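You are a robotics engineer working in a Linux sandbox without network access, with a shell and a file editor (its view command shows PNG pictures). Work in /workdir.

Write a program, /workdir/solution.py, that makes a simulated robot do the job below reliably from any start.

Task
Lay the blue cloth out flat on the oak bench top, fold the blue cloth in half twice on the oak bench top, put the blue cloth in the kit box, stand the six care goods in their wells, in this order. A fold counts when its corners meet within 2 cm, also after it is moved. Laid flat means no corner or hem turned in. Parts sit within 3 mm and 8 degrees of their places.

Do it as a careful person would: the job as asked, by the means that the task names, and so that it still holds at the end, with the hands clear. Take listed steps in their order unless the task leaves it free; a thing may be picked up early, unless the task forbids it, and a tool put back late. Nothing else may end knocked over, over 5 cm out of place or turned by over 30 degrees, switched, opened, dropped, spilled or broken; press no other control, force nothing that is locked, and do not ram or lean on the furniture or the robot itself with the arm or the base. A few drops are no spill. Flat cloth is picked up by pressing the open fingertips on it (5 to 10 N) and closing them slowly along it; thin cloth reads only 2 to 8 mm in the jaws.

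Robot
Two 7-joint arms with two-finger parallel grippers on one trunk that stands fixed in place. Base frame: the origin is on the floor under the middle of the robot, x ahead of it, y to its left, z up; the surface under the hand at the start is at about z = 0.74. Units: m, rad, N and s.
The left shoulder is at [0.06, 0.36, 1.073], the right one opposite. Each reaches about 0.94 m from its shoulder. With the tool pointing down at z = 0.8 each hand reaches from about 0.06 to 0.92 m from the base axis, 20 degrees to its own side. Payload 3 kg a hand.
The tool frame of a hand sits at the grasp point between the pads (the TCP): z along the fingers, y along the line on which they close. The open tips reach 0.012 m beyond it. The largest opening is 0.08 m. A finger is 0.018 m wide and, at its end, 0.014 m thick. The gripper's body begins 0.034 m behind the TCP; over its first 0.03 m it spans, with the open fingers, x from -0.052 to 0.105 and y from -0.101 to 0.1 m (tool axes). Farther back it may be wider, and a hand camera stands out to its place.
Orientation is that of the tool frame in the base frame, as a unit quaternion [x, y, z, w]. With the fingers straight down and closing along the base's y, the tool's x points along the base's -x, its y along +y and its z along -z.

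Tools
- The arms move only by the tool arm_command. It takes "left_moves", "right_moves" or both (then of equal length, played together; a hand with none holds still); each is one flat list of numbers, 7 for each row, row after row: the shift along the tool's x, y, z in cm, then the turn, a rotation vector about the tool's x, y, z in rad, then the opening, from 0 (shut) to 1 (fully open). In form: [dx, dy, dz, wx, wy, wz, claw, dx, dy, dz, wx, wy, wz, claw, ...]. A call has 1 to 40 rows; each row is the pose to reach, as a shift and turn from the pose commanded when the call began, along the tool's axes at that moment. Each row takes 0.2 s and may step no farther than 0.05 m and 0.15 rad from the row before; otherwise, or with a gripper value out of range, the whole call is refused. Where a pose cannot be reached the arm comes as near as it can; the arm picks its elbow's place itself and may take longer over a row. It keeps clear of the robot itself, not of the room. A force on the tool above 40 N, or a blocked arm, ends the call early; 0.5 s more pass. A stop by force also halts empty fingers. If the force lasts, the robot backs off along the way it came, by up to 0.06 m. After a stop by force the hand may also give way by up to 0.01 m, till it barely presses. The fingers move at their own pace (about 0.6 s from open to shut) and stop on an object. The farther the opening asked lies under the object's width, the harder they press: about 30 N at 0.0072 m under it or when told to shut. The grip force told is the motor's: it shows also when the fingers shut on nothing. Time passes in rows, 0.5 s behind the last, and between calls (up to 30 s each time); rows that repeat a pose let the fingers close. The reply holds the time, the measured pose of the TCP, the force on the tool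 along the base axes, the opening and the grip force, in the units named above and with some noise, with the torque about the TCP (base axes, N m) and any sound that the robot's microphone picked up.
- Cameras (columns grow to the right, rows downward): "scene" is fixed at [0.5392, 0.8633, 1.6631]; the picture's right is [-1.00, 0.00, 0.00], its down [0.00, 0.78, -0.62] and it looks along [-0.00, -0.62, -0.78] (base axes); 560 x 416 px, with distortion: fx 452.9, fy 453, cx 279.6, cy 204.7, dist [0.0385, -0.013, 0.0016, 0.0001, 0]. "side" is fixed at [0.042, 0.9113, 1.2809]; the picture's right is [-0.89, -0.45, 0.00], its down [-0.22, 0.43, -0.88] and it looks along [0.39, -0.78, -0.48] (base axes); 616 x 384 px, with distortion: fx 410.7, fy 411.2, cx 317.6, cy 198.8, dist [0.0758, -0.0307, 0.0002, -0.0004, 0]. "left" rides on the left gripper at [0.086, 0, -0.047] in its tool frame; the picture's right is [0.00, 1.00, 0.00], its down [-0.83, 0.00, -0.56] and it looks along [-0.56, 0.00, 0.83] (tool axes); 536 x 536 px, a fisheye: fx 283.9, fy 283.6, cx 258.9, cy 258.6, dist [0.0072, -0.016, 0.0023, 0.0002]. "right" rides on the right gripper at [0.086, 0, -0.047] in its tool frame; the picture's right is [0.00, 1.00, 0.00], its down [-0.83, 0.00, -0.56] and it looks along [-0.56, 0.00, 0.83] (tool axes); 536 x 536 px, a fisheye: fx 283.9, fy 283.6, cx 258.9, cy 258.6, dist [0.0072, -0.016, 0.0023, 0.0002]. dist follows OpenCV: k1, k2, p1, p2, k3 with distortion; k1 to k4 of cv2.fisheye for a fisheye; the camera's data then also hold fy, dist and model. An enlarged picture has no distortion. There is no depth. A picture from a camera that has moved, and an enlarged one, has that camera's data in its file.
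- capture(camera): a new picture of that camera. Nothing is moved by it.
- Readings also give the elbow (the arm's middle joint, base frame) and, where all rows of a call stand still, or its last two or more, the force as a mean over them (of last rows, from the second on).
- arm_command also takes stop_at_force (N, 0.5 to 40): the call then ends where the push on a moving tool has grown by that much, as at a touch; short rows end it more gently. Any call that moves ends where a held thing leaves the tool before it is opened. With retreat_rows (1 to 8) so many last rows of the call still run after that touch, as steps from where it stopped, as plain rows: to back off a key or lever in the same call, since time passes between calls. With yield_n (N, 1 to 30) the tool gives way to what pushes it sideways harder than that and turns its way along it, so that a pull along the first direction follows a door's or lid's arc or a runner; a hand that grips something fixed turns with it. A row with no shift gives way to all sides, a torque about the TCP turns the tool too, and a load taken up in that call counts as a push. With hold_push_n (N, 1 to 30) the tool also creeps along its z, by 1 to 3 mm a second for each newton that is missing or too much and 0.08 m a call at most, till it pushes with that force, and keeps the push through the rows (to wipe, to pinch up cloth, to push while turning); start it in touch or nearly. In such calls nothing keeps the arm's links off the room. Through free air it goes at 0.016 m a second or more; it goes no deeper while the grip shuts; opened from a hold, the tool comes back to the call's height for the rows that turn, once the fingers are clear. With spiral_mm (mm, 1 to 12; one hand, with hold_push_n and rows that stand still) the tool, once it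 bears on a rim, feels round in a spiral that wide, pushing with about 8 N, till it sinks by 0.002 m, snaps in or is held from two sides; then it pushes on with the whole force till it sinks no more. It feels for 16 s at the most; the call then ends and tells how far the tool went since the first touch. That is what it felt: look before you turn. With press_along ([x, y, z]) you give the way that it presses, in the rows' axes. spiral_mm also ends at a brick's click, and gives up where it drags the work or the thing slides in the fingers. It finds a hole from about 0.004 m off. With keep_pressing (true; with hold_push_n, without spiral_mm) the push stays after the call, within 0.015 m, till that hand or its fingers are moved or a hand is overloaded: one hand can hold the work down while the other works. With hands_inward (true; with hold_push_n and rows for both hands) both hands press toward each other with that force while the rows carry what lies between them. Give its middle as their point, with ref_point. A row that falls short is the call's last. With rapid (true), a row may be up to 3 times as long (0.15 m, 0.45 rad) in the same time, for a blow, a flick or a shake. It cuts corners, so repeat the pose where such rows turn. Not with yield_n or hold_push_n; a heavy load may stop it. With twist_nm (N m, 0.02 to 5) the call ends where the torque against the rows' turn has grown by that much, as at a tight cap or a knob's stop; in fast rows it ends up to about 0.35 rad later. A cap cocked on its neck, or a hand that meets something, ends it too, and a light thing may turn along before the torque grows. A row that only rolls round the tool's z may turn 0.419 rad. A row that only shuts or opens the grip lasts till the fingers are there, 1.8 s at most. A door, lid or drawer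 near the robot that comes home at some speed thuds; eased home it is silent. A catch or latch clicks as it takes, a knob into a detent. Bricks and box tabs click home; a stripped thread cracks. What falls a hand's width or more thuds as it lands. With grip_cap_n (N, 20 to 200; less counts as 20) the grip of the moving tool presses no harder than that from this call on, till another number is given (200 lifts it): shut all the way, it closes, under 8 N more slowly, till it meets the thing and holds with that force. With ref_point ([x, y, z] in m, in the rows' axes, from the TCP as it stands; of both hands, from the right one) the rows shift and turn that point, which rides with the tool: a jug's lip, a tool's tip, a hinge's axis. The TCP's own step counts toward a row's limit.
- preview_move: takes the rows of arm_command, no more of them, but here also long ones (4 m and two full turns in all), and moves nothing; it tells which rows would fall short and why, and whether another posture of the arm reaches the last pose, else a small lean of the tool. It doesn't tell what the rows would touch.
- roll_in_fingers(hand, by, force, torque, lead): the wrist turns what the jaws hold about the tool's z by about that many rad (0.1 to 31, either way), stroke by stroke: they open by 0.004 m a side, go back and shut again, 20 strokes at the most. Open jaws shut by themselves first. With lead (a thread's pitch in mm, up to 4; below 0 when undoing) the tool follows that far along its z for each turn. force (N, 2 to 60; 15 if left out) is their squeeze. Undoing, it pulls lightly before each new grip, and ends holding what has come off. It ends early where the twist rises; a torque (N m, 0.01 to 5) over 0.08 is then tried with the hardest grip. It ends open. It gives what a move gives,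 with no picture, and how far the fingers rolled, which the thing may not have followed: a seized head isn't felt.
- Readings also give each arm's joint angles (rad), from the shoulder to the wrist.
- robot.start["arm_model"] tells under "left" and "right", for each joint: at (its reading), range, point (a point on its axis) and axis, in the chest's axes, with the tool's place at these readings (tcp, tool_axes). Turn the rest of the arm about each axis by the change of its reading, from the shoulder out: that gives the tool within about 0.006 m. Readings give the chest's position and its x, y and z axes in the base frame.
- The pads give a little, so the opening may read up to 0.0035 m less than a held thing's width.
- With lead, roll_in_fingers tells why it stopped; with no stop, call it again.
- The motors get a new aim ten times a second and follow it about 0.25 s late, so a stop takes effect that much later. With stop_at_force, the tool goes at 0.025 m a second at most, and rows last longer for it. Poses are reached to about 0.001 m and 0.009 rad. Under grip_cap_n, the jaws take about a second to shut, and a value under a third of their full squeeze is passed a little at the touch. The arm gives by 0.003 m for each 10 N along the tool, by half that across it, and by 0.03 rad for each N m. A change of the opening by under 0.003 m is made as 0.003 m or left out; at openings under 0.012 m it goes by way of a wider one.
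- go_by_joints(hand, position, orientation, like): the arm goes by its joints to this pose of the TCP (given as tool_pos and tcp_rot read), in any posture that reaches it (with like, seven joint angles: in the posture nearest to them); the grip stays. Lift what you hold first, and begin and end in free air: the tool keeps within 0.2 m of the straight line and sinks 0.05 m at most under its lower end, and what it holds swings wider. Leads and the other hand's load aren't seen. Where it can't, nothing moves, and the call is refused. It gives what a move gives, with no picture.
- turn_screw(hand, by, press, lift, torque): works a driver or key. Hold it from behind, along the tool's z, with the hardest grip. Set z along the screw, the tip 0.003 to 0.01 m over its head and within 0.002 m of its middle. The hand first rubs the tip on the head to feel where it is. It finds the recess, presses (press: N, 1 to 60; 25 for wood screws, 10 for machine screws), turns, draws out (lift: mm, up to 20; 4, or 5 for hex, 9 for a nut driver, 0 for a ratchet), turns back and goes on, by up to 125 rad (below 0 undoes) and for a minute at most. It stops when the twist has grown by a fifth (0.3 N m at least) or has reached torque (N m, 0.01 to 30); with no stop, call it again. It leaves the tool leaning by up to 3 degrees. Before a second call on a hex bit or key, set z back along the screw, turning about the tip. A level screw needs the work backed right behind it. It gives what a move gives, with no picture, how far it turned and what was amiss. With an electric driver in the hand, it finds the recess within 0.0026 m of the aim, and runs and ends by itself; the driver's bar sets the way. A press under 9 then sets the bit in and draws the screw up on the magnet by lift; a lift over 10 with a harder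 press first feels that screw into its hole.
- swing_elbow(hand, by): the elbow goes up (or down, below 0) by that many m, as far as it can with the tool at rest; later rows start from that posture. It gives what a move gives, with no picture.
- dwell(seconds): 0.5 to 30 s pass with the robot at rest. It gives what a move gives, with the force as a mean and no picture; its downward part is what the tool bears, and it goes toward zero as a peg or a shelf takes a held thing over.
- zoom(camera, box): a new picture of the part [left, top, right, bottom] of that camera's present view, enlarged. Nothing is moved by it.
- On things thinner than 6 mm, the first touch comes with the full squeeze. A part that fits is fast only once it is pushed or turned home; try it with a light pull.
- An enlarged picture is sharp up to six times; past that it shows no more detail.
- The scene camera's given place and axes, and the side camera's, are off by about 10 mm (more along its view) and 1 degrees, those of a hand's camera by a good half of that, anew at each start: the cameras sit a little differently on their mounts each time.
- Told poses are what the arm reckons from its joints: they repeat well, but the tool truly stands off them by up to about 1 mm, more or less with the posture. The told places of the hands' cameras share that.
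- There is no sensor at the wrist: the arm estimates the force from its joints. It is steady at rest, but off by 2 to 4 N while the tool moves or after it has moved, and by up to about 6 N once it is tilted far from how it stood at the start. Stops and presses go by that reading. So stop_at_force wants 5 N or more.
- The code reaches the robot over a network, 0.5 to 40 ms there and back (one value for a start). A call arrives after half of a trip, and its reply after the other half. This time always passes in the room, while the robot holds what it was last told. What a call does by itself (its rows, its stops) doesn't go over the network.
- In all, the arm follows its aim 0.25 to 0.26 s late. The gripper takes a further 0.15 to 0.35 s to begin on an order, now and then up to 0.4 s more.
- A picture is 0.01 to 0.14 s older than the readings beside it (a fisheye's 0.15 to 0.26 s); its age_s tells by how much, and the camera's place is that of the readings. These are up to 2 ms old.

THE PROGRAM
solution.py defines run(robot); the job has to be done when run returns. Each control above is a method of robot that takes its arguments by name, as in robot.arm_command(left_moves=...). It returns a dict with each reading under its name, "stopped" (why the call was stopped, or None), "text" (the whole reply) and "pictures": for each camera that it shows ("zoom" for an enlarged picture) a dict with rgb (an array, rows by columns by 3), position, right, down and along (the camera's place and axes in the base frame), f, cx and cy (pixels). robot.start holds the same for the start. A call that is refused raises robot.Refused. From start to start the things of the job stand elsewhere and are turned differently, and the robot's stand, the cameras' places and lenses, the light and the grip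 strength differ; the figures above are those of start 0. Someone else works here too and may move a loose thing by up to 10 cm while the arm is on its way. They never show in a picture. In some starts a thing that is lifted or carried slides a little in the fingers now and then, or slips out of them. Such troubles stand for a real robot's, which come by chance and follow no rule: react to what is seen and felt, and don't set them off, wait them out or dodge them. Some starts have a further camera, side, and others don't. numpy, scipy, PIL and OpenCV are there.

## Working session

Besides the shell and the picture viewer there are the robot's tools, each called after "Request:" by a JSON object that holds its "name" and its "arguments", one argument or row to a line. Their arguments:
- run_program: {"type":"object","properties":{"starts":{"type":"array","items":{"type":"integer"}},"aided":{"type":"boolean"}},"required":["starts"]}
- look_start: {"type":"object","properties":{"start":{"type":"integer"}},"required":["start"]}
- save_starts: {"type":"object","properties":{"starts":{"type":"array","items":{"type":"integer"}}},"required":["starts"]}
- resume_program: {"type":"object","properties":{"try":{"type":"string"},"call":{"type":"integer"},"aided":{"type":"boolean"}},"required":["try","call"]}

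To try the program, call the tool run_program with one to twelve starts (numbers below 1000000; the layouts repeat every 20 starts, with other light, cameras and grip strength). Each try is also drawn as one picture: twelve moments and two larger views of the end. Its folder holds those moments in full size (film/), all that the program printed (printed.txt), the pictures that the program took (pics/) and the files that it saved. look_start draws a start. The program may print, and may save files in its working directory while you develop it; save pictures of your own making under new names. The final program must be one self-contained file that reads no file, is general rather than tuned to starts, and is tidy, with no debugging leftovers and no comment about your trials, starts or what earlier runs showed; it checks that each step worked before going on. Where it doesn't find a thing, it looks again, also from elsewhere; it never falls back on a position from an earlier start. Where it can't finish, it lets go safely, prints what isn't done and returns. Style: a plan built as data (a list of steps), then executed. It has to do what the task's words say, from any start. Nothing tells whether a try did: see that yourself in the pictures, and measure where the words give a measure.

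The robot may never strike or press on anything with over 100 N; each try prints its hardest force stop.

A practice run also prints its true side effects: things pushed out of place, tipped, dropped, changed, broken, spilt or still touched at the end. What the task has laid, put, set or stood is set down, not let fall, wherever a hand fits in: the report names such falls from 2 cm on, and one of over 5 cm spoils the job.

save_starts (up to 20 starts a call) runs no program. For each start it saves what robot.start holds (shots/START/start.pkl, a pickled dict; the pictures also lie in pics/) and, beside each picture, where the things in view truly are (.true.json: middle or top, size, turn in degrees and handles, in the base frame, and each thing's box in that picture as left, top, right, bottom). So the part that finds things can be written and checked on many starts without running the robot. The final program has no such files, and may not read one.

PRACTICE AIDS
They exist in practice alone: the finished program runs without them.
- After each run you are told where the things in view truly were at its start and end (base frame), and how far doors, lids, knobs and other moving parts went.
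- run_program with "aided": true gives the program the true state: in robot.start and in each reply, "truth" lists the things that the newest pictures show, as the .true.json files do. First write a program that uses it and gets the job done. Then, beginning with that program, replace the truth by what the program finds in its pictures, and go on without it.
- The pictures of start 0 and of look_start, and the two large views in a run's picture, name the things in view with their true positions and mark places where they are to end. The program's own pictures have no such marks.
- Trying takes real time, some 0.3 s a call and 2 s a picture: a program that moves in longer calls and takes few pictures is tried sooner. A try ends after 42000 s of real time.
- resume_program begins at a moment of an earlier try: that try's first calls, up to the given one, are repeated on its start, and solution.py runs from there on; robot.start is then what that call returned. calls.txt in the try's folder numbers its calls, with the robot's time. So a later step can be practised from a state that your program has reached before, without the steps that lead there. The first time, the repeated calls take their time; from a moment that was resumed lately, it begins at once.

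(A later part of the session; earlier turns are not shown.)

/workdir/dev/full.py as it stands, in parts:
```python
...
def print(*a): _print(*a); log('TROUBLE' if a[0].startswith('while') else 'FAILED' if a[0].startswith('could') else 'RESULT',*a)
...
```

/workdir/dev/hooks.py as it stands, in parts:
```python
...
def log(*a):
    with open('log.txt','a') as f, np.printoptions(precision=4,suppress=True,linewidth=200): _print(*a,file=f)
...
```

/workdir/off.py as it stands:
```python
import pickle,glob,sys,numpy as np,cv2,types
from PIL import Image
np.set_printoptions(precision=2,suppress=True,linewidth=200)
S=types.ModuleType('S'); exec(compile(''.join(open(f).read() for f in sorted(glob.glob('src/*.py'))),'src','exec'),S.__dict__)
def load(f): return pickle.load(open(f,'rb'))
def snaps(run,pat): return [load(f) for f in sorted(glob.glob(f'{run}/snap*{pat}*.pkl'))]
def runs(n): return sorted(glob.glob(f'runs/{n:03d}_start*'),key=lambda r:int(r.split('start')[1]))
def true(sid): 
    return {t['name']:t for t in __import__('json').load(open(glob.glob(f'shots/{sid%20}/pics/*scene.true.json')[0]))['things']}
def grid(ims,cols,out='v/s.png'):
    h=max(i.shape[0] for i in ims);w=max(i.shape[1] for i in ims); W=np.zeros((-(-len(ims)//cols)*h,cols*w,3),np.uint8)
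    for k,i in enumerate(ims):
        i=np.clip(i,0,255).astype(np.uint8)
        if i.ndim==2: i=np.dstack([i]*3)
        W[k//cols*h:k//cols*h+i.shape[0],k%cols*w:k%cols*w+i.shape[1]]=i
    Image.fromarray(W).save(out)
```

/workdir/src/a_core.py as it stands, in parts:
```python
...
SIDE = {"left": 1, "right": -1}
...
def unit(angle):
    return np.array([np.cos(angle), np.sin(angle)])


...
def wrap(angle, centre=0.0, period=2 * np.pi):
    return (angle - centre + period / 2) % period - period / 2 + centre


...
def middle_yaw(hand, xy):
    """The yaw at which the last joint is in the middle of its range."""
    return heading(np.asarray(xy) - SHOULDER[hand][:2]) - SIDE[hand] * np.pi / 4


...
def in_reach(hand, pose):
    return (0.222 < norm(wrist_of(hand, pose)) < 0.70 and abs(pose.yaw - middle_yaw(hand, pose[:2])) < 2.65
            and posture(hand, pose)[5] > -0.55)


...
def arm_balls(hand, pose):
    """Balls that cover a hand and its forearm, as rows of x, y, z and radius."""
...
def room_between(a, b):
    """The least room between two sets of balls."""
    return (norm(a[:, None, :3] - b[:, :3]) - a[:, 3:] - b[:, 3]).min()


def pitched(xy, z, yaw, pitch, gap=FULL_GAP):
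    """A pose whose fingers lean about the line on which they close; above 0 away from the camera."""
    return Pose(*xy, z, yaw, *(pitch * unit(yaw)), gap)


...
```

Request:
{"name": "resume_program", "arguments": {
  "try": "039_start54",
  "call": 148,
  "aided": true
}}

```text
start 54: the program ran to its end; ended at 375 s after 16 calls; force stops 0; side effects: none; picture: runs/063_start54/film.png
truly, at the start (base frame, m): blue cloth middle [0.588, 0.299, 0.759], its own corners [[0.49, 0.338, 0.746], [0.573, 0.29, 0.741], [0.641, 0.175, 0.773], [0.635, 0.4, 0.741]], 31% lying open; oak bench top top [0.69, -0.09, 0.74], turned -90.0 degrees; kit box top [0.6, -0.268, 0.744], turned -90.0 degrees; teal wash bottle middle [0.427, -0.377, 0.775], turned -166.0 degrees; yellow wax stick middle [0.442, -0.305, 0.768], turned 26.0 degrees; pink polish jar middle [0.447, -0.185, 0.761], turned -3.0 degrees; red dusting brush middle [0.449, -0.51, 0.768], turned 3.0 degrees; green silk reel middle [0.375, -0.416, 0.763], turned 30.0 degrees; purple pearl vial middle [0.505, -0.043, 0.765], turned 12.0 degrees; navy kit box middle [0.6, -0.32, 0.753], turned -90.0 degrees
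truly, at the end (base frame, m): blue cloth middle [0.525, 0.044, 0.743], its own corners [[0.591, 0.115, 0.742], [0.589, 0.115, 0.741], [0.596, 0.106, 0.741], [0.588, 0.117, 0.747]], 26% lying open; oak bench top top [0.69, -0.09, 0.74], turned -90.0 degrees; kit box top [0.6, -0.268, 0.744], turned -90.0 degrees; teal wash bottle middle [0.427, -0.377, 0.775], turned -166.0 degrees; yellow wax stick middle [0.442, -0.305, 0.768], turned 26.0 degrees; pink polish jar middle [0.447, -0.185, 0.761], turned -3.0 degrees; red dusting brush middle [0.449, -0.51, 0.768], turned 3.0 degrees; green silk reel middle [0.375, -0.416, 0.763], turned 30.0 degrees; purple pearl vial middle [0.561, -0.537, 0.765], turned -43.0 degrees; orange seed bead jar middle [0.97, 0.41, 0.782], turned -99.0 degrees
```

```bash
cd /workdir; grep -h '^VAR\|^RES\|^hold\|^SHAPE f\|STOP' runs/063_*/log.txt | sed 's/(np.int.*64(.))//' | cut -c1-200
```

```text
VARIANT two=1,half=.053,pitch=.35,gap=.07
hold [0.0032, 0.0032]
RES gath [[75, -111, 7], [73, -112, 1], [69, 114, 1], [68, 116, 5]]
RES hang  [[-7, 6], [0, 2], [-2, -3]] z [39 32 32 34] gap 39 top 0.92
RES laid  [[-9, 6], [-1, 1], [3, -2]] z [1 1 2 7] gap 14 top 0.773
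SHAPE f2 area 0.261 frame [148 149] miss 6 | open 0.26 top 0.754 [ 2 11 14  6 10  6] [[0, 2], [-2, 2], [5, -7], [-3, 4]]
RES f2  [[-9, 7], [0, 2], [2, -1]] z [1 1 2 7] gap 13 top 0.754
```

```bash
cd /workdir; cat > t54.py <<'E'
from off import *
def room(c,ang,h,pitch=.4):
    u=S.unit(ang); P={k:S.pitched(c+S.SIDE[k]*.05*u,.74+h,S.wrap(ang+(np.pi if k=='left' else 0),S.middle_yaw(k,c)),pitch) for k in S.HANDS}
    if not all(S.in_reach(k,p) for k,p in P.items()): return -99
    return 1000*S.room_between(*(S.arm_balls(k,p) for k,p in P.items()))
for ang in (0,15,25,35,45,135,150,165,180):
    print('line',ang,' (rows y, cols x .42...72; low/high)')
    for y in (.35,.28,.21,.14,.07,0,-.07):
        print(f'  {y:5.2f}',' '.join(f'{room(np.array([x,y]),np.radians(ang),.02):4.0f}/{room(np.array([x,y]),np.radians(ang),.17):3.0f}' for x in np.arange(.42,.73,.05)))
E
python3 t54.py; grep -h '^edges' runs/0[3-6]*/log.txt | sed 's/.*bay//' | tr -d '[]' | awk '{printf "%.2f %.2f work %.2f %.2f\n",$1,$2,$4,$5}' | sort | uniq -c
```

```text
line 0  (rows y, cols x .42...72; low/high)
   0.35   35/ 20   25/  6  -99/ -9  -99/-99  -99/-99  -99/-99  -99/-99
   0.28   37/ 23   27/  9   17/ -6    5/-22  -13/-41  -99/-99  -99/-99
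   0.21   37/ 29   32/ 15   21/  0   10/-16   -9/-33  -31/-53  -99/-99
   0.14   37/ 37   37/ 24   27/ 10   16/ -6   -2/-22  -24/-40  -99/-99
   0.07   37/ 37   37/ 35   35/ 21   23/  6    6/ -9  -99/-99  -99/-99
   0.00   37/ 37   37/ 37   37/ 33   31/ 19  -99/  5  -99/-99  -99/-99
  -0.07   37/ 37   37/ 37   37/ 37   37/ 33  -99/-99  -99/-99  -99/-99
line 15  (rows y, cols x .42...72; low/high)
   0.35   37/ 29   32/ 16   23/  4  -99/-10  -99/-99  -99/-99  -99/-99
   0.28   37/ 37   37/ 29   33/ 17   24/  4   13/ -9  -99/-23  -99/-99
   0.21   37/ 37   37/ 37   37/ 32   35/ 20   25/  8   11/ -4  -99/-99
   0.14   37/ 37   37/ 37   37/ 37   37/ 37   37/ 26   26/ 15  -99/-99
   0.07   37/ 37   37/ 37   37/ 37   37/ 37   37/ 37  -99/ 33  -99/-99
   0.00   37/ 37   37/ 37   37/ 37   37/ 37   37/ 37  -99/-99  -99/-99
  -0.07   37/ 37   37/ 37   37/ 37   37/ 37  -99/-99  -99/-99  -99/-99
line 25  (rows y, cols x .42...72; low/high)
   0.35   37/ 37   37/ 31   36/ 21   28/ 11  -99/-99  -99/-99  -99/-99
   0.28   37/ 37   37/ 37   37/ 37   37/ 29   34/ 20   26/ 11  -99/-99
   0.21   37/ 37   37/ 37   37/ 37   37/ 37   37/ 37   37/ 31  -99/-99
   0.14   37/ 37   37/ 37   37/ 37   37/ 37   37/ 37   37/ 37  -99/-99
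   0.07   37/ 37   37/ 37   37/ 37   37/ 37   37/ 37   37/ 37  -99/-99
   0.00   37/ 37   37/ 37   37/ 37   37/ 37   37/ 37  -99/-99  -99/-99
  -0.07   37/ 37   37/ 37   37/ 37   37/ 37   37/ 37  -99/-99  -99/-99
line 35  (rows y, cols x .42...72; low/high)
   0.35   37/ 37   37/ 37   37/ 37   37/ 36  -99/ 29  -99/-99  -99/-99
   0.28   37/ 37   37/ 37   37/ 37   37/ 37   37/ 37   37/ 37  -99/-99
   0.21   37/ 37   37/ 37   37/ 37   37/ 37   37/ 37   37/ 37   37/ 37
   0.14   37/ 37   37/ 37   37/ 37   37/ 37   37/ 37   37/ 37  -99/ 37
   0.07   37/ 37   37/ 37   37/ 37   37/ 37   37/ 37   37/ 37  -99/-99
   0.00   37/ 37   37/ 37   37/ 37   37/ 37   37/ 37   37/ 37  -99/-99
  -0.07   37/ 37   37/ 37   37/ 37   37/ 37   37/ 37  -99/-99  -99/-99
line 45  (rows y, cols x .42...72; low/high)
   0.35   37/ 37   37/ 37   37/ 37   37/ 37  -99/ 37  -99/-99  -99/-99
   0.28   37/ 37   37/ 37   37/ 37   37/ 37   37/ 37   37/ 37  -99/-99
   0.21   37/ 37   37/ 37   37/ 37   37/ 37   37/ 37   37/ 37   37/ 37
   0.14   37/ 37   37/ 37   37/ 37   37/ 37   37/ 37   37/ 37   37/ 37
   0.07   37/ 37   37/ 37   37/ 37   37/ 37   37/ 37   37/ 37   37/ 37
   0.00   37/ 37   37/ 37   37/ 37   37/ 37   37/ 37   37/ 37  -99/-99
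  -0.07   37/ 37   37/ 37   37/ 37   37/ 37   37/ 37  -99/ 37  -99/-99
line 135  (rows y, cols x .42...72; low/high)
   0.35   37/-99  -99/-99  -99/-99  -99/-99  -99/-99  -99/-99  -99/-99
   0.28  -99/-99   37/ 37  -99/ 37  -99/-99  -99/-99  -99/-99  -99/-99
   0.21  -99/-99   37/ 37   37/ 37   37/ 37  -99/-99  -99/-99  -99/-99
   0.14  -99/-99   37/ 37   37/ 37   37/ 37   37/ 37  -99/-99  -99/-99
   0.07   37/ 37   37/ 37   37/ 37   37/ 37   37/ 37  -99/ 37  -99/-99
   0.00   37/ 37   37/ 37   37/ 37   37/ 37   37/ 37   37/ 37  -99/-99
  -0.07   37/ 37   37/ 37   37/ 37   37/ 37   37/ 37   37/ 37   37/ 37
line 150  (rows y, cols x .42...72; low/high)
   0.35  -99/-99  -99/-99  -99/-99  -99/-99  -99/-99  -99/-99  -99/-99
   0.28  -99/-99  -99/-99  -99/-99  -99/-99  -99/-99  -99/-99  -99/-99
   0.21  -99/-99  -99/ 37   37/ 37  -99/-99  -99/-99  -99/-99  -99/-99
   0.14  -99/-99   37/ 37   37/ 37   37/ 37  -99/-99  -99/-99  -99/-99
   0.07   37/ 37   37/ 37   37/ 37   37/ 37   37/ 37  -99/-99  -99/-99
   0.00   37/ 37   37/ 37   37/ 37   37/ 37   37/ 37  -99/ 37  -99/-99
  -0.07   37/ 37   37/ 37   37/ 37   37/ 37   37/ 37   37/ 37  -99/-99
line 165  (rows y, cols x .42...72; low/high)
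   0.35  -99/-99  -99/-99  -99/-99  -99/-99  -99/-99  -99/-99  -99/-99
   0.28  -99/-99  -99/-99  -99/-99  -99/-99  -99/-99  -99/-99  -99/-99
   0.21  -99/-99  -99/ 37  -99/-99  -99/-99  -99/-99  -99/-99  -99/-99
   0.14  -99/-99   37/ 37   37/ 37  -99/-99  -99/-99  -99/-99  -99/-99
   0.07   37/ 37   37/ 37   37/ 37   37/ 37  -99/-99  -99/-99  -99/-99
   0.00   37/ 37   37/ 37   37/ 37   37/ 37   37/ 37  -99/-99  -99/-99
  -0.07   37/ 37   37/ 37   37/ 37   37/ 37   37/ 37  -99/ 33  -99/-99
line 180  (rows y, cols x .42...72; low/high)
   0.35  -99/-99  -99/-99  -99/-99  -99/-99  -99/-99  -99/-99  -99/-99
   0.28  -99/-99  -99/-99  -99/-99  -99/-99  -99/-99  -99/-99  -99/-99
   0.21  -99/-99  -99/-99  -99/-99  -99/-99  -99/-99  -99/-99  -99/-99
   0.14   37/ 37   37/ 37   37/ 37  -99/-99  -99/-99  -99/-99  -99/-99
   0.07   37/ 37   37/ 37   37/ 37   37/ 33  -99/-99  -99/-99  -99/-99
   0.00   37/ 37   37/ 37   37/ 33   31/ 19  -99/  5  -99/-99  -99/-99
  -0.07   37/ 37   37/ 35   35/ 21   23/  6    6/ -9  -99/-99  -99/-99
      1 0.45 -0.12 work 0.53 0.17
      4 0.45 -0.12 work 0.55 0.17
      2 0.50 -0.27 work 0.53 0.08
      7 0.50 -0.27 work 0.55 0.08
      2 0.55 -0.12 work 0.53 0.17
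      6 0.55 -0.12 work 0.55 0.17
      4 0.55 -0.27 work 0.55 0.08
      1 0.56 -0.12 work 0.55 0.17
      1 0.56 -0.27 work 0.55 0.08
      1 0.56 -0.37 work 0.53 0.08
      1 0.56 -0.37 work 0.55 0.08
      1 0.60 -0.17 work 0.53 0.12
      2 0.60 -0.17 work 0.55 0.12
      1 0.60 -0.22 work 0.53 0.08
      2 0.60 -0.22 work 0.55 0.08
      1 0.60 -0.27 work 0.55 0.08
      2 0.61 -0.17 work 0.55 0.12
      1 0.61 -0.22 work 0.55 0.08
      1 0.65 -0.27 work 0.57 0.08
      1 0.65 -0.27 work 0.58 0.08
      2 0.65 -0.32 work 0.57 0.08
      1 0.65 -0.32 work 0.58 0.08
      1 0.66 -0.27 work 0.57 0.08
      1 0.66 -0.27 work 0.58 0.08
      5 0.66 -0.32 work 0.57 0.08
      4 0.70 -0.17 work 0.62 0.12
      1 0.70 -0.17 work 0.63 0.12
      2 0.70 -0.22 work 0.62 0.08
      1 0.70 -0.22 work 0.63 0.08
```

```bash
cd /workdir; grep -h -B3 'STOP\|fell short' runs/061_*/log.txt | grep -v '^--' | cut -c1-420 | head -90
```

```text
#37  n=21  real=201 clk=51.2 R=[0.6118, -0.4889, 0.8985, -0.1401, -0.0044, -0.0057] F=[0.7, 0.7, 0.5] o=0.0199 g=42.6 e=-0.3911 q3=-0.087
#38  n=5  real=208 clk=52.7 R=[0.6111, -0.4892, 0.8133, -0.1502, 0.0006, 0.008] F=[0.6, -0.4, -0.2] o=0.0199 g=43.3 e=-0.401 q3=-0.066
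#39  n=1  real=211 clk=53.4 R=[0.6114, -0.489, 0.8125, -0.1401, 0.0038, -0.0023] F=[0.7, -0.7, -0.1] o=0.0199 g=42.6 e=-0.4 q3=-0.07
#40  n=18 {'stop_at_force': 6} real=229 clk=57.6 R=[0.6112, -0.4894, 0.7752, -0.1502, 0.0058, -0.0024] F=[1.3, 1.0, 0.6] o=0.0199 g=43.4 e=-0.4039 q3=-0.063 STOP stopped in row 18 (right hand): the force on the tool changed by as much as was asked; the commanded pose now lies on the row's line, as far along as the tool got
#55  n=17  real=305 clk=77.8 R=[0.7615, -0.379, 0.9003, 0.06, 0.0038, 0.0061] F=[1.1, 0.9, -0.9] o=0.029 g=42.6 e=-0.3689 q3=0.012
#56  n=5  real=312 clk=79.3 R=[0.7614, -0.3797, 0.817, 0.06, 0.0001, -0.004] F=[0.1, 0.7, 0.1] o=0.029 g=43.2 e=-0.3689 q3=0.005
#57  n=1  real=316 clk=80.0 R=[0.7613, -0.3795, 0.8182, 0.06, 0.0001, -0.004] F=[0.0, 1.0, 0.0] o=0.029 g=43.3 e=-0.369 q3=0.005
#58  n=18 {'stop_at_force': 6} real=336 clk=84.3 R=[0.762, -0.3792, 0.7803, 0.054, -0.0021, 0.0019] F=[0.8, -0.7, 0.6] o=0.029 g=43.7 e=-0.3689 q3=0.007 STOP stopped in row 18 (right hand): the force on the tool changed by as much as was asked; the commanded pose now lies on the row's line, as far along as the tool got
#68  n=1  real=687 clk=116.2 L=[0.6957, 0.3731, 0.7799, -2.5368, -0.1238, -0.0806] F=[-0.3, 0.3, 0.4] o=0.0021 g=43.1 e=0.3639 q3=-0.035 R=[0.6156, 0.2748, 0.7798, 0.4069, 0.4145, 0.1761] F=[0.5, 0.6, 0.3] o=0.0021 g=42.8 e=-0.1149 q3=0.052
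hold {'left': 0.0021, 'right': 0.0021}
#69  n=15  real=778 clk=120.5 L=[0.3329, 0.1656, 1.0505, -1.841, -0.037, -0.1463] F=[1.2, 0.9, -0.7] o=0.0021 g=42.7 e=0.388 q3=0.223 R=[0.3329, 0.0374, 1.0506, 1.1037, 0.2037, 0.4002] F=[0.4, 0.5, 0.6] o=0.0021 g=43.3 e=-0.3481 q3=0.49
#70  n=23 {'stop_at_force': 6} real=803 clk=121.8 L=[0.3329, 0.1762, 1.051, -1.8325, -0.0352, -0.1481] F=[2.0, -2.0, -1.2] o=0.0021 g=42.5 e=0.3901 q3=0.206 R=[0.3331, 0.0285, 1.0506, 1.1055, 0.2043, 0.3985] F=[0.0, 3.1, 0.8] o=0.0021 g=43.3 e=-0.3529 q3=0.471 STOP stopped in row 4 (left hand): the force on the tool changed by as much as was asked; the commanded pose now lies on the row's line, as far along as the to
LAY False 0 [array([ 0.4788,  0.0395,  0.758 , -0.8002]), array([ 0.5898, -0.0704,  0.7592,  1.5389])]
#78  n=17  real=1007 clk=141.9 L=[0.4782, 0.0406, 0.8295, -0.8011, 0.0, 0.0] F=[0.2, 0.1, -2.5] o=0.0437 g=0.0 e=0.2759 q3=0.309 R=[0.5894, -0.0713, 0.8103, 1.5368, 0.0054, 0.15] F=[0.1, -0.7, 0.5] o=0.0434 g=0.2 e=-0.268 q3=0.133
TEXT left hand out of reach, approached as far as the arm can: row 16 (row 16: the arm would meet the other arm; short by 0.022 m and 0.0 rad)
TROUBLE while spreading the cloth: the left hand fell short
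#88  n=1  real=1156 clk=163.9 L=[0.6605, 0.108, 0.7804, -2.1048, -0.0756, -0.1261] F=[-0.1, 0.4, -1.2] o=0.0021 g=43.0 e=0.2959 q3=0.22 R=[0.5097, 0.0392, 0.7795, -0.0341, 0.1481, -0.0025] F=[0.4, 0.3, -0.7] o=0.0018 g=43.2 e=-0.1891 q3=-0.042
hold {'left': 0.0021, 'right': 0.0018}
#89  n=15  real=1217 clk=167.5 L=[0.7673, 0.1831, 1.0512, -0.9569, 0.0904, -0.1258] F=[0.8, 1.0, 0.1] o=0.0021 g=43.5 e=0.3149 q3=0.065 R=[0.7679, 0.0193, 1.0498, 1.114, 0.1535, 0.1782] F=[0.4, 0.3, 1.5] o=0.0018 g=42.6 e=-0.2469 q3=0.195
#90  n=19 {'stop_at_force': 6} real=1234 clk=168.8 L=[0.7666, 0.1887, 1.0513, -0.9542, 0.0914, -0.1283] F=[0.4, -3.3, -1.1] o=0.0021 g=42.7 e=0.317 q3=0.065 R=[0.7669, 0.0127, 1.0507, 1.1185, 0.1442, 0.1777] F=[1.4, 3.6, -0.1] o=0.0018 g=42.9 e=-0.2498 q3=0.199 STOP stopped in row 4 (left hand): the force on the tool changed by as much as was asked; the commanded pose now lies on the row's line, as far along as the t
#101  n=1  real=1468 clk=193.2 L=[0.626, 0.0384, 0.7775, -0.3987, 0.0012, -0.0043] F=[0.8, -0.1, -1.2] o=0.0021 g=42.8 e=0.245 q3=0.127 R=[0.4198, -0.0252, 0.7791, 0.9157, -0.0027, 0.0009] F=[1.0, -0.5, 0.1] o=0.0021 g=43.0 e=-0.2509 q3=0.25
hold {'left': 0.0021, 'right': 0.0021}
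#102  n=15  real=1511 clk=196.8 L=[0.333, 0.2067, 1.0509, 0.8781, -0.0028, -0.0035] F=[1.2, -0.4, -1.4] o=0.0018 g=43.2 e=0.4039 q3=0.145 R=[0.3314, -0.008, 1.0499, 2.1946, -0.0, -0.0045] F=[-0.9, -0.4, -0.9] o=0.0021 g=43.4 e=-0.3411 q3=0.431
#103  n=14 {'stop_at_force': 6} real=1526 clk=198.0 L=[0.3332, 0.214, 1.0519, 0.8754, -0.0019, -0.0053] F=[0.9, -4.2, -1.2] o=0.0018 g=42.6 e=0.405 q3=0.134 R=[0.3323, -0.014, 1.0518, 2.1919, 0.0018, 0.0036] F=[-0.4, 4.0, -0.7] o=0.0021 g=43.1 e=-0.3439 q3=0.417 STOP stopped in row 4 (left hand): the force on the tool changed by as much as was asked; the commanded pose now lies on the row's line, as far along as the 
#140  n=1  real=1938 clk=273.4 L=[0.5331, 0.0932, 0.7795, -2.2259, -0.0045, -0.0044] F=[-0.5, 1.8, -1.9] o=0.0021 g=43.0 e=0.322 q3=0.456 R=[0.5533, -0.1057, 0.779, 1.6274, -0.0043, 0.0013] F=[0.9, 1.8, 0.1] o=0.0021 g=43.2 e=-0.2923 q3=0.239
hold {'left': 0.0021, 'right': 0.0021}
#141  n=12  real=1964 clk=276.4 L=[0.3317, 0.1986, 1.0493, -2.3252, -0.0008, 0.0018] F=[2.2, 0.7, -0.8] o=0.0021 g=43.1 e=0.3231 q3=0.497 R=[0.3329, 0.0002, 1.0504, 1.5227, 0.0028, -0.0001] F=[1.2, -0.1, 0.2] o=0.0021 g=43.2 e=-0.3291 q3=0.56
#142  n=16 {'stop_at_force': 6} real=1980 clk=278.4 L=[0.3323, 0.2239, 1.0508, -2.3252, 0.001, 0.0026] F=[-1.1, -2.1, -1.6] o=0.0021 g=42.8 e=0.325 q3=0.438 R=[0.332, -0.0244, 1.051, 1.5227, 0.0014, 0.0014] F=[0.3, 0.8, -0.6] o=0.0021 g=42.6 e=-0.338 q3=0.518 STOP stopped in row 7 (left hand): the force on the tool changed by as much as was asked; the commanded pose now lies on the row's line, as far along as the too
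DOWN [array([ 0.4932,  0.0801,  0.758 , -0.0006])]
#179  n=19  real=2471 clk=357.2 L=[0.4937, 0.0806, 0.7691, -0.002, 0.0, 0.002] F=[1.3, 1.7, -2.0] o=0.0794 g=0.0 e=0.2978 q3=0.363 R=[0.5798, -0.3607, 0.9614, 1.5708, 0.0028, -0.0057] F=[0.8, 0.0, -0.6] o=0.0801 g=0.0 e=-0.3629 q3=0.147
#180  n=5  real=2481 clk=358.7 L=[0.4935, 0.0812, 0.7537, -0.002, 0.0, 0.002] F=[-1.0, 1.6, 1.2] o=0.0794 g=0.1 e=0.293 q3=0.332
#181  n=17 {'hold_push_n': 20} real=2534 clk=363.3 L=[0.4955, 0.0799, 0.7537, 0.002, 0.006, 0.0] F=[-0.3, -1.5, -0.1] o=0.0266 g=0.0 e=0.292 q3=0.325 STOP stopped in row 14 (left hand): the held thing left the tool; the commanded pose is now the measured one
#199  n=1  real=2937 clk=405.5 L=[0.521, 0.0944, 0.7802, -0.3842, -0.0004, -0.002] F=[0.4, -0.7, -1.3] o=0.0032 g=42.7 e=0.3259 q3=0.482 R=[0.6575, 0.006, 0.7793, 2.4968, -0.1221, 0.0893] F=[0.4, -0.9, 0.4] o=0.0024 g=43.1 e=-0.291 q3=0.564
hold {'left': 0.0032, 'right': 0.0024}
#200  n=12  real=2992 clk=408.4 L=[0.7675, 0.1824, 1.05, -1.371, 0.0044, -0.001] F=[-1.1, 0.2, -0.9] o=0.0032 g=43.6 e=0.3631 q3=0.71 R=[0.7669, 0.0185, 1.0507, 1.5094, 0.1445, 0.224] F=[0.7, 0.2, -0.2] o=0.0024 g=43.2 e=-0.2722 q3=0.482
#201  n=19 {'stop_at_force': 6} real=3023 clk=409.9 L=[0.7665, 0.1921, 1.0501, -1.371, 0.0031, -0.0025] F=[0.2, -1.8, -0.6] o=0.0032 g=43.1 e=0.3679 q3=0.71 R=[0.7667, 0.0063, 1.0504, 1.5067, 0.1202, 0.2089] F=[0.4, 2.1, 0.1] o=0.0024 g=42.8 e=-0.276 q3=0.478 STOP stopped in row 5 (left hand): the force on the tool changed by as much as was asked; the commanded pose now lies on the row's line, as far along as the too
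#222  n=1  real=3488 clk=468.0 L=[0.5052, 0.1544, 0.7811, -1.4576, -0.0002, 0.0028] F=[0.2, 0.3, -0.6] o=0.0021 g=42.8 e=0.324 q3=0.321 R=[0.5022, 0.0143, 0.7809, 1.2044, 0.0541, 0.1368] F=[0.1, -0.8, -0.1] o=0.0032 g=42.8 e=-0.1931 q3=-0.072
hold {'left': 0.0021, 'right': 0.0032}
#223  n=12  real=3536 clk=472.0 L=[0.7675, 0.1705, 1.051, -1.4448, 0.0056, 0.0004] F=[1.5, -0.4, -1.0] o=0.0021 g=43.2 e=0.35 q3=0.634 R=[0.7675, 0.0299, 1.0515, 1.2292, 0.1824, 0.2147] F=[1.0, -0.6, -1.2] o=0.0032 g=42.5 e=-0.2159 q3=-0.202
#224  n=21 {'stop_at_force': 6} real=3560 clk=474.1 L=[0.7668, 0.1967, 1.0519, -1.4448, 0.0058, -0.0025] F=[0.5, -3.8, 0.3] o=0.0021 g=42.7 e=0.362 q3=0.632 R=[0.7653, 0.0035, 1.0508, 1.233, 0.1413, 0.1959] F=[1.3, 4.2, -0.7] o=0.0032 g=42.5 e=-0.2261 q3=-0.197 STOP stopped in row 8 (right hand): the force on the tool changed by as much as was asked; the commanded pose now lies on the row's line, as far along as the 
#236  n=1  real=3868 clk=513.4 L=[0.4534, 0.1731, 0.7818, -1.0705, -0.0082, -0.0021] F=[1.2, 0.3, -2.1] o=0.0018 g=43.6 e=0.3178 q3=0.258 R=[0.5292, 0.0153, 0.7814, 2.8527, 0.0028, 0.0056] F=[0.5, -0.5, 0.2] o=0.0032 g=43.1 e=-0.2189 q3=0.112
hold {'left': 0.0018, 'right': 0.0032}
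#237  n=11  real=3904 clk=516.1 L=[0.3312, 0.1869, 1.049, -1.5171, 0.0028, 0.0001] F=[1.8, 1.6, -0.5] o=0.0018 g=43.0 e=0.3699 q3=0.325 R=[0.3334, 0.0136, 1.0497, 2.4006, 0.003, -0.0033] F=[1.4, 0.6, -0.8] o=0.0032 g=43.1 e=-0.34 q3=0.291
#238  n=18 {'stop_at_force': 6} real=3932 clk=518.2 L=[0.3318, 0.2159, 1.0512, -1.5156, 0.0043, -0.0013] F=[1.0, -1.8, -1.9] o=0.0018 g=42.6 e=0.3741 q3=0.267 R=[0.3326, -0.0132, 1.0509, 2.3925, -0.0045, -0.0004] F=[0.3, 4.1, -0.6] o=0.0032 g=43.2 e=-0.357 q3=0.22 STOP stopped in row 8 (left hand): the force on the tool changed by as much as was asked; the commanded pose now lies on the row's line, as far along as th
#249  n=1  real=4304 clk=549.2 L=[0.6924, 0.1632, 0.7782, -1.9262, 0.0044, 0.0006] F=[1.4, 1.3, -0.5] o=0.0028 g=43.5 e=0.317 q3=0.232 R=[0.6462, -0.0004, 0.7812, 0.3346, 0.1421, 0.0484] F=[-0.1, 1.0, -0.4] o=0.0018 g=43.0 e=-0.1861 q3=-0.161
hold {'left': 0.0028, 'right': 0.0018}
#250  n=10  real=4350 clk=551.8 L=[0.7681, 0.1856, 1.0492, -1.643, -0.0029, -0.0027] F=[0.6, 1.0, -0.5] o=0.0028 g=42.9 e=0.3231 q3=0.258 R=[0.7681, 0.0149, 1.0499, 0.5976, 0.2098, 0.1297] F=[0.2, 0.1, -1.3] o=0.0018 g=43.2 e=-0.223 q3=-0.12
#251  n=18 {'stop_at_force': 6} real=4379 clk=553.3 L=[0.768, 0.1978, 1.0499, -1.6443, -0.0002, -0.0057] F=[0.4, -1.8, -0.3] o=0.0028 g=43.1 e=0.3281 q3=0.255 R=[0.7664, 0.002, 1.0506, 0.6078, 0.1965, 0.131] F=[0.4, 3.0, -0.4] o=0.0018 g=43.1 e=-0.2301 q3=-0.115 STOP stopped in row 5 (left hand): the force on the tool changed by as much as was asked; the commanded pose now lies on the row's line, as far along as the 
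#262  n=1  real=4685 clk=578.7 L=[0.4297, 0.1655, 0.7808, -1.3098, -0.0037, -0.0048] F=[1.3, 1.1, -0.5] o=0.0035 g=42.8 e=0.3141 q3=0.262 R=[0.5408, 0.0115, 0.7802, -0.006, -0.002, 0.0] F=[-0.5, -1.2, -0.1] o=0.0024 g=42.8 e=-0.1822 q3=-0.154
hold {'left': 0.0035, 'right': 0.0024}
#263  n=11  real=4736 clk=582.2 L=[0.332, 0.1937, 1.0496, -1.939, 0.0055, 0.0062] F=[1.3, 0.2, -0.8] o=0.0035 g=42.8 e=0.3739 q3=0.302 R=[0.3331, 0.0051, 1.0495, -0.6239, 0.0032, -0.0031] F=[0.9, 0.0, -0.3] o=0.0024 g=43.1 e=-0.362 q3=-0.082
#264  n=17 {'stop_at_force': 6} real=4763 clk=584.2 L=[0.3328, 0.2212, 1.0497, -1.9378, -0.0011, 0.0016] F=[0.4, -3.1, -1.2] o=0.0035 g=43.5 e=0.377 q3=0.243 R=[0.3328, -0.0202, 1.0497, -0.6239, 0.0057, -0.0018] F=[0.9, 3.6, -1.0] o=0.0024 g=42.9 e=-0.3837 q3=-0.141 STOP stopped in row 8 (right hand): the force on the tool changed by as much as was asked; the commanded pose now lies on the row's line, as far along as
#275  n=1  real=5108 clk=617.4 L=[0.6825, 0.1762, 0.7799, -1.6786, -0.0181, -0.1507] F=[1.5, -0.8, -0.9] o=0.0053 g=6.8 e=0.324 q3=0.206 R=[0.5988, 0.0207, 0.779, 0.3152, -0.001, -0.0062] F=[1.4, 1.1, -1.5] o=0.0021 g=43.0 e=-0.1921 q3=-0.056
hold {'left': 0.0053, 'right': 0.0021}
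#276  n=12  real=5165 clk=620.5 L=[0.7673, 0.1885, 1.0514, -1.1766, 0.0555, -0.1406] F=[0.6, 0.7, -1.1] o=0.0053 g=6.4 e=0.326 q3=0.155 R=[0.7679, 0.0113, 1.0503, 0.8119, 0.2186, 0.1158] F=[-0.1, 0.8, 0.2] o=0.0021 g=43.0 e=-0.235 q3=0.01
#277  n=18 {'stop_at_force': 6} real=5184 clk=621.7 L=[0.7676, 0.1939, 1.0518, -1.1782, 0.057, -0.1417] F=[1.1, -1.9, -1.4] o=0.0053 g=6.3 e=0.3279 q3=0.155 R=[0.7676, 0.0059, 1.0505, 0.8138, 0.1988, 0.1162] F=[1.0, 2.6, 0.0] o=0.0021 g=43.0 e=-0.2371 q3=0.016 STOP stopped in row 3 (left hand): the force on the tool changed by as much as was asked; the commanded pose now lies on the row's line, as far along as the to
#302  n=1  real=5771 clk=686.2 L=[0.5415, 0.1286, 0.7792, 0.3638, -0.0004, 0.002] F=[0.3, 0.8, -1.4] o=0.0021 g=42.7 e=0.2781 q3=0.093 R=[0.4301, -0.0187, 0.7793, 1.237, -0.0016, -0.0012] F=[-0.6, 0.6, -2.4] o=0.0024 g=43.3 e=-0.2288 q3=0.098
hold {'left': 0.0021, 'right': 0.0024}
#303  n=11  real=5808 clk=689.0 L=[0.3314, 0.1923, 1.0493, 1.006, 0.001, -0.0018] F=[0.3, 0.9, -1.0] o=0.0021 g=43.1 e=0.3971 q3=0.195 R=[0.3334, 0.0074, 1.0505, 1.8846, -0.0032, 0.0024] F=[0.1, 1.8, 0.7] o=0.0024 g=42.4 e=-0.3439 q3=0.272
#304  n=17 {'stop_at_force': 6} real=5833 clk=690.9 L=[0.3316, 0.2149, 1.0497, 1.0105, 0.0002, -0.0045] F=[0.9, -2.2, -1.5] o=0.0021 g=42.5 e=0.4001 q3=0.159 R=[0.3316, -0.0138, 1.051, 1.8846, -0.0009, 0.0056] F=[-0.2, 3.1, 0.1] o=0.0024 g=42.7 e=-0.3557 q3=0.25 STOP stopped in row 7 (left hand): the force on the tool changed by as much as was asked; the commanded pose now lies on the row's line, as far along as the 
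#35  n=21  real=199 clk=52.0 R=[0.5014, -0.5527, 0.9009, -0.3214, 0.0062, 0.001] F=[-0.3, 0.3, -0.9] o=0.0368 g=44.6 e=-0.4 q3=-0.161
#36  n=5  real=208 clk=53.5 R=[0.4994, -0.5521, 0.8126, -0.3273, -0.0033, -0.0076] F=[-0.3, 0.5, -1.3] o=0.0368 g=44.9 e=-0.416 q3=-0.138
#37  n=1  real=211 clk=54.2 R=[0.4992, -0.5525, 0.8132, -0.3273, 0.0007, 0.0039] F=[-1.7, -0.1, -0.1] o=0.0368 g=45.1 e=-0.4171 q3=-0.124
#38  n=18 {'stop_at_force': 6} real=231 clk=58.5 R=[0.4993, -0.5528, 0.7746, -0.3273, 0.0007, 0.0039] F=[-1.5, -1.7, 0.1] o=0.0368 g=44.9 e=-0.427 q3=-0.093 STOP stopped in row 18 (right hand): the force on the tool changed by as much as was asked; the commanded pose now lies on the row's line, as far along as the tool got
#53  n=19  real=305 clk=79.7 R=[0.619, -0.5925, 0.8994, -0.3053, 0.0017, -0.0023] F=[-2.3, -0.3, 0.2] o=0.016 g=45.5 e=-0.4211 q3=-0.148
#54  n=5  real=311 clk=81.2 R=[0.6202, -0.5918, 0.813, -0.3132, -0.0033, 0.0046] F=[-1.1, 0.0, 0.1] o=0.016 g=44.7 e=-0.434 q3=-0.12
#55  n=1  real=314 clk=82.0 R=[0.6193, -0.5924, 0.8129, -0.3053, 0.0017, -0.0023] F=[-1.9, 0.2, 0.2] o=0.016 g=45.4 e=-0.433 q3=-0.124
#56  n=18 {'stop_at_force': 6} real=330 clk=86.2 R=[0.6197, -0.5925, 0.7748, -0.3053, 0.0017, -0.0023] F=[-2.5, -0.9, 0.9] o=0.016 g=45.0 e=-0.44 q3=-0.11 STOP stopped in row 18 (right hand): the force on the tool changed by as much as was asked; the commanded pose now lies on the row's line, as far along as the tool got
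#68  n=1  real=672 clk=116.9 L=[0.743, 0.2129, 0.7815, -2.4646, 0.0007, -0.0019] F=[0.1, 0.1, 1.0] o=0.0016 g=45.2 e=0.35 q3=0.312 R=[0.6884, 0.1005, 0.7819, 0.5258, 0.2612, 0.1493] F=[-1.8, -0.9, 0.5] o=0.0038 g=12.0 e=-0.187 q3=0.077
hold {'left': 0.0016, 'right': 0.0038}
#69  n=14  real=744 clk=120.4 L=[0.3537, 0.1626, 1.0487, -2.0083, 0.0034, 0.0021] F=[2.0, -0.9, -0.8] o=0.0016 g=44.9 e=0.332 q3=0.49 R=[0.3538, 0.0367, 1.0495, 0.968, 0.1672, 0.2557] F=[-1.5, -1.1, 0.8] o=0.0036 g=12.5 e=-0.3402 q3=0.403
#70  n=23 {'stop_at_force': 6} real=780 clk=122.2 L=[0.3541, 0.1858, 1.0491, -2.01, 0.0051, 0.0032] F=[2.2, -1.4, 0.3] o=0.0016 g=45.3 e=0.3362 q3=0.44 R=[0.3536, 0.0144, 1.0492, 0.9753, 0.1682, 0.2529] F=[0.1, 1.8, 0.0] o=0.0038 g=12.2 e=-0.351 q3=0.37 STOP stopped in row 7 (right hand): the force on the tool changed by as much as was asked; the commanded pose now lies on the row's line, as far along as the tool got
#81  n=1  real=1071 clk=148.0 L=[0.5018, 0.1275, 0.7802, -1.267, 0.0056, 0.0009] F=[1.7, -1.6, 1.4] o=0.0018 g=44.7 e=0.2943 q3=0.206 R=[0.5586, -0.0295, 0.7806, 1.0661, 0.0004, 0.0072] F=[-1.3, 0.3, -0.4] o=0.0024 g=44.7 e=-0.262 q3=0.26
hold {'left': 0.0018, 'right': 0.0024}
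#82  n=12  real=1116 clk=151.0 L=[0.7908, 0.1836, 1.0489, -1.6047, -0.0028, 0.0] F=[-1.0, -1.6, 1.3] o=0.0018 g=45.3 e=0.3171 q3=0.265 R=[0.7891, 0.0172, 1.0486, 0.7225, 0.3119, 0.1587] F=[-2.0, -0.7, -0.1] o=0.0022 g=45.1 e=-0.2531 q3=0.244
#83  n=19 {'stop_at_force': 6} real=1135 clk=152.2 L=[0.7904, 0.1863, 1.0488, -1.6104, -0.0028, 0.0001] F=[2.4, -2.2, -0.4] o=0.0018 g=44.6 e=0.3189 q3=0.265 R=[0.7887, 0.0141, 1.0498, 0.7256, 0.2957, 0.1552] F=[-1.0, 2.2, -0.7] o=0.0022 g=44.7 e=-0.2538 q3=0.248 STOP stopped in row 3 (right hand): the force on the tool changed by as much as was asked; the commanded pose now lies on the row's line, as far along as th
#92  n=15  real=1312 clk=172.8 L=[0.6778, -0.0019, 0.7698, -0.8119, -0.0034, -0.0029] F=[1.6, -0.9, -1.8] o=0.0436 g=0.1 e=0.1961 q3=-0.082 R=[0.4424, -0.0074, 0.7712, 0.7405, 0.1103, 0.1029] F=[0.0, -1.0, 0.5] o=0.0436 g=0.1 e=-0.237 q3=0.147
#93  n=5  real=1326 clk=174.3 L=[0.6782, -0.0007, 0.754, -0.8119, -0.0016, -0.0037] F=[-0.3, 0.5, 0.9] o=0.0436 g=0.1 e=0.195 q3=-0.079 R=[0.4415, -0.0089, 0.7547, 0.7405, 0.1122, 0.1036] F=[-0.3, -1.0, -0.1] o=0.0436 g=0.0 e=-0.2281 q3=0.11
#94  n=17 {'hold_push_n': 7} real=1374 clk=178.2 L=[0.6625, -0.0019, 0.7542, -0.8145, 0.0034, 0.0029] F=[2.7, -0.1, 8.0] o=0.0038 g=5.0 e=0.1931 q3=-0.082 R=[0.4563, -0.0077, 0.7538, 0.7457, 0.115, 0.1074] F=[-1.7, -2.7, 7.6] o=0.0032 g=20.5 e=-0.23 q3=0.126
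#95  n=1  real=1380 clk=178.8 L=[0.6625, -0.0019, 0.7546, -0.8145, 0.0016, 0.0037] F=[1.2, -0.8, 1.5] o=0.0032 g=2.1 e=0.193 q3=-0.08 R=[0.4561, -0.0077, 0.7541, 0.7457, 0.1131, 0.1066] F=[-0.8, -0.8, 1.6] o=0.0032 g=21.2 e=-0.2309 q3=0.127 STOP stopped in row 1 (left hand): the arm was blocked (arm near the other arm); the commanded pose is now the measured one
hold {'left': 0.0032, 'right': 0.0032}
#96  n=16  real=1441 clk=183.3 L=[0.3545, 0.2027, 1.0491, 0.7276, 0.0007, -0.0019] F=[-0.9, -0.2, 0.5] o=0.002 g=44.7 e=0.449 q3=-0.147 R=[0.355, -0.0039, 1.0494, 2.2744, -0.094, 0.1163] F=[0.2, -0.3, -0.5] o=0.003 g=20.4 e=-0.3261 q3=0.52
#97  n=15 {'stop_at_force': 6} real=1457 clk=184.7 L=[0.3553, 0.215, 1.0493, 0.7257, 0.0033, -0.003] F=[1.2, -4.9, -2.0] o=0.002 g=45.1 e=0.4511 q3=-0.161 R=[0.3554, -0.0158, 1.0507, 2.2834, -0.092, 0.1213] F=[-1.6, 2.9, -0.3] o=0.0032 g=19.9 e=-0.3299 q3=0.497 STOP stopped in row 5 (right hand): the force on the tool changed by as much as was asked; the commanded pose now lies on the row's line, as far along as the 
#108  n=1  real=1637 clk=211.3 L=[0.5678, 0.2113, 0.7808, -1.3142, 0.0009, 0.0044] F=[-0.8, 0.7, -1.9] o=0.002 g=45.1 e=0.2929 q3=-0.026 R=[0.5557, -0.0102, 0.78, 0.8754, -0.0035, 0.0028] F=[0.2, -1.5, 0.3] o=0.002 g=45.0 e=-0.244 q3=0.206
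hold {'left': 0.002, 'right': 0.002}
#109  n=12  real=1665 clk=214.3 L=[0.7897, 0.2129, 1.0488, -1.257, 0.0025, -0.0068] F=[0.6, -0.6, -1.4] o=0.002 g=45.0 e=0.3061 q3=-0.033 R=[0.7887, -0.0111, 1.0508, 0.9282, 0.2313, 0.1068] F=[-1.1, -0.7, -0.1] o=0.002 g=45.0 e=-0.257 q3=0.227
#110  n=13 {'stop_at_force': 6} real=1679 clk=215.6 L=[0.7899, 0.2179, 1.0489, -1.2626, -0.0015, -0.0088] F=[0.7, -3.2, -1.4] o=0.002 g=45.4 e=0.308 q3=-0.031 R=[0.7881, -0.0168, 1.0502, 0.9381, 0.2119, 0.1006] F=[-1.9, 3.3, -1.0] o=0.002 g=44.7 e=-0.258 q3=0.229 STOP stopped in row 4 (left hand): the force on the tool changed by as much as was asked; the commanded pose now lies on the row's line, as far along as the
#127  n=1  real=1886 clk=250.8 L=[0.4398, 0.184, 0.781, -0.7707, 0.0056, -0.0023] F=[1.7, 0.0, 0.1] o=0.0016 g=44.6 e=0.296 q3=0.068 R=[0.4477, -0.0353, 0.7793, 0.8494, -0.0026, 0.001] F=[-0.8, 0.2, -1.2] o=0.002 g=44.8 e=-0.2581 q3=0.257
hold {'left': 0.0016, 'right': 0.002}
#128  n=9  real=1911 clk=253.4 L=[0.3561, 0.2089, 1.0509, -0.7967, -0.0045, -0.0003] F=[0.6, -0.1, -0.5] o=0.0016 g=45.0 e=0.3949 q3=0.126 R=[0.3534, -0.009, 1.0501, 0.81, 0.0008, -0.0018] F=[-1.5, -1.6, -0.2] o=0.002 g=44.9 e=-0.33 q3=0.482
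```

```bash
cd /workdir; cat > odd.sh <<'E'
#!/bin/sh
# odd.sh RUN : unusual stops
for f in runs/$1_start*/log.txt; do grep -h 'STOP\|^TEXT' $f | grep -v 'changed by as much\|thud\|click' | sed "s/^/${f#*start} /; s/.log.txt//; s/ [eog]=[-0-9.]*//g; s/ q3=[-0-9.]*//g; s/real=[0-9]* clk=[0-9.]*//; s/; the commanded.*//; s/\(\.[0-9][0-9]\)[0-9]*/\1/g; s/ out of reach, approached as far as the arm can//" | cut -c1-${2:-260}; done
E
chmod +x odd.sh; ./odd.sh 061 250 | head -40
```

```text
sed: -e expression #1, char 8: unknown option to 's'
sed: -e expression #1, char 8: unknown option to 's'
sed: -e expression #1, char 8: unknown option to 's'
sed: -e expression #1, char 8: unknown option to 's'
sed: -e expression #1, char 8: unknown option to 's'
sed: -e expression #1, char 8: unknown option to 's'
sed: -e expression #1, char 8: unknown option to 's'
sed: -e expression #1, char 8: unknown option to 's'
sed: -e expression #1, char 8: unknown option to 's'
sed: -e expression #1, char 8: unknown option to 's'
sed: -e expression #1, char 8: unknown option to 's'
sed: -e expression #1, char 8: unknown option to 's'
```

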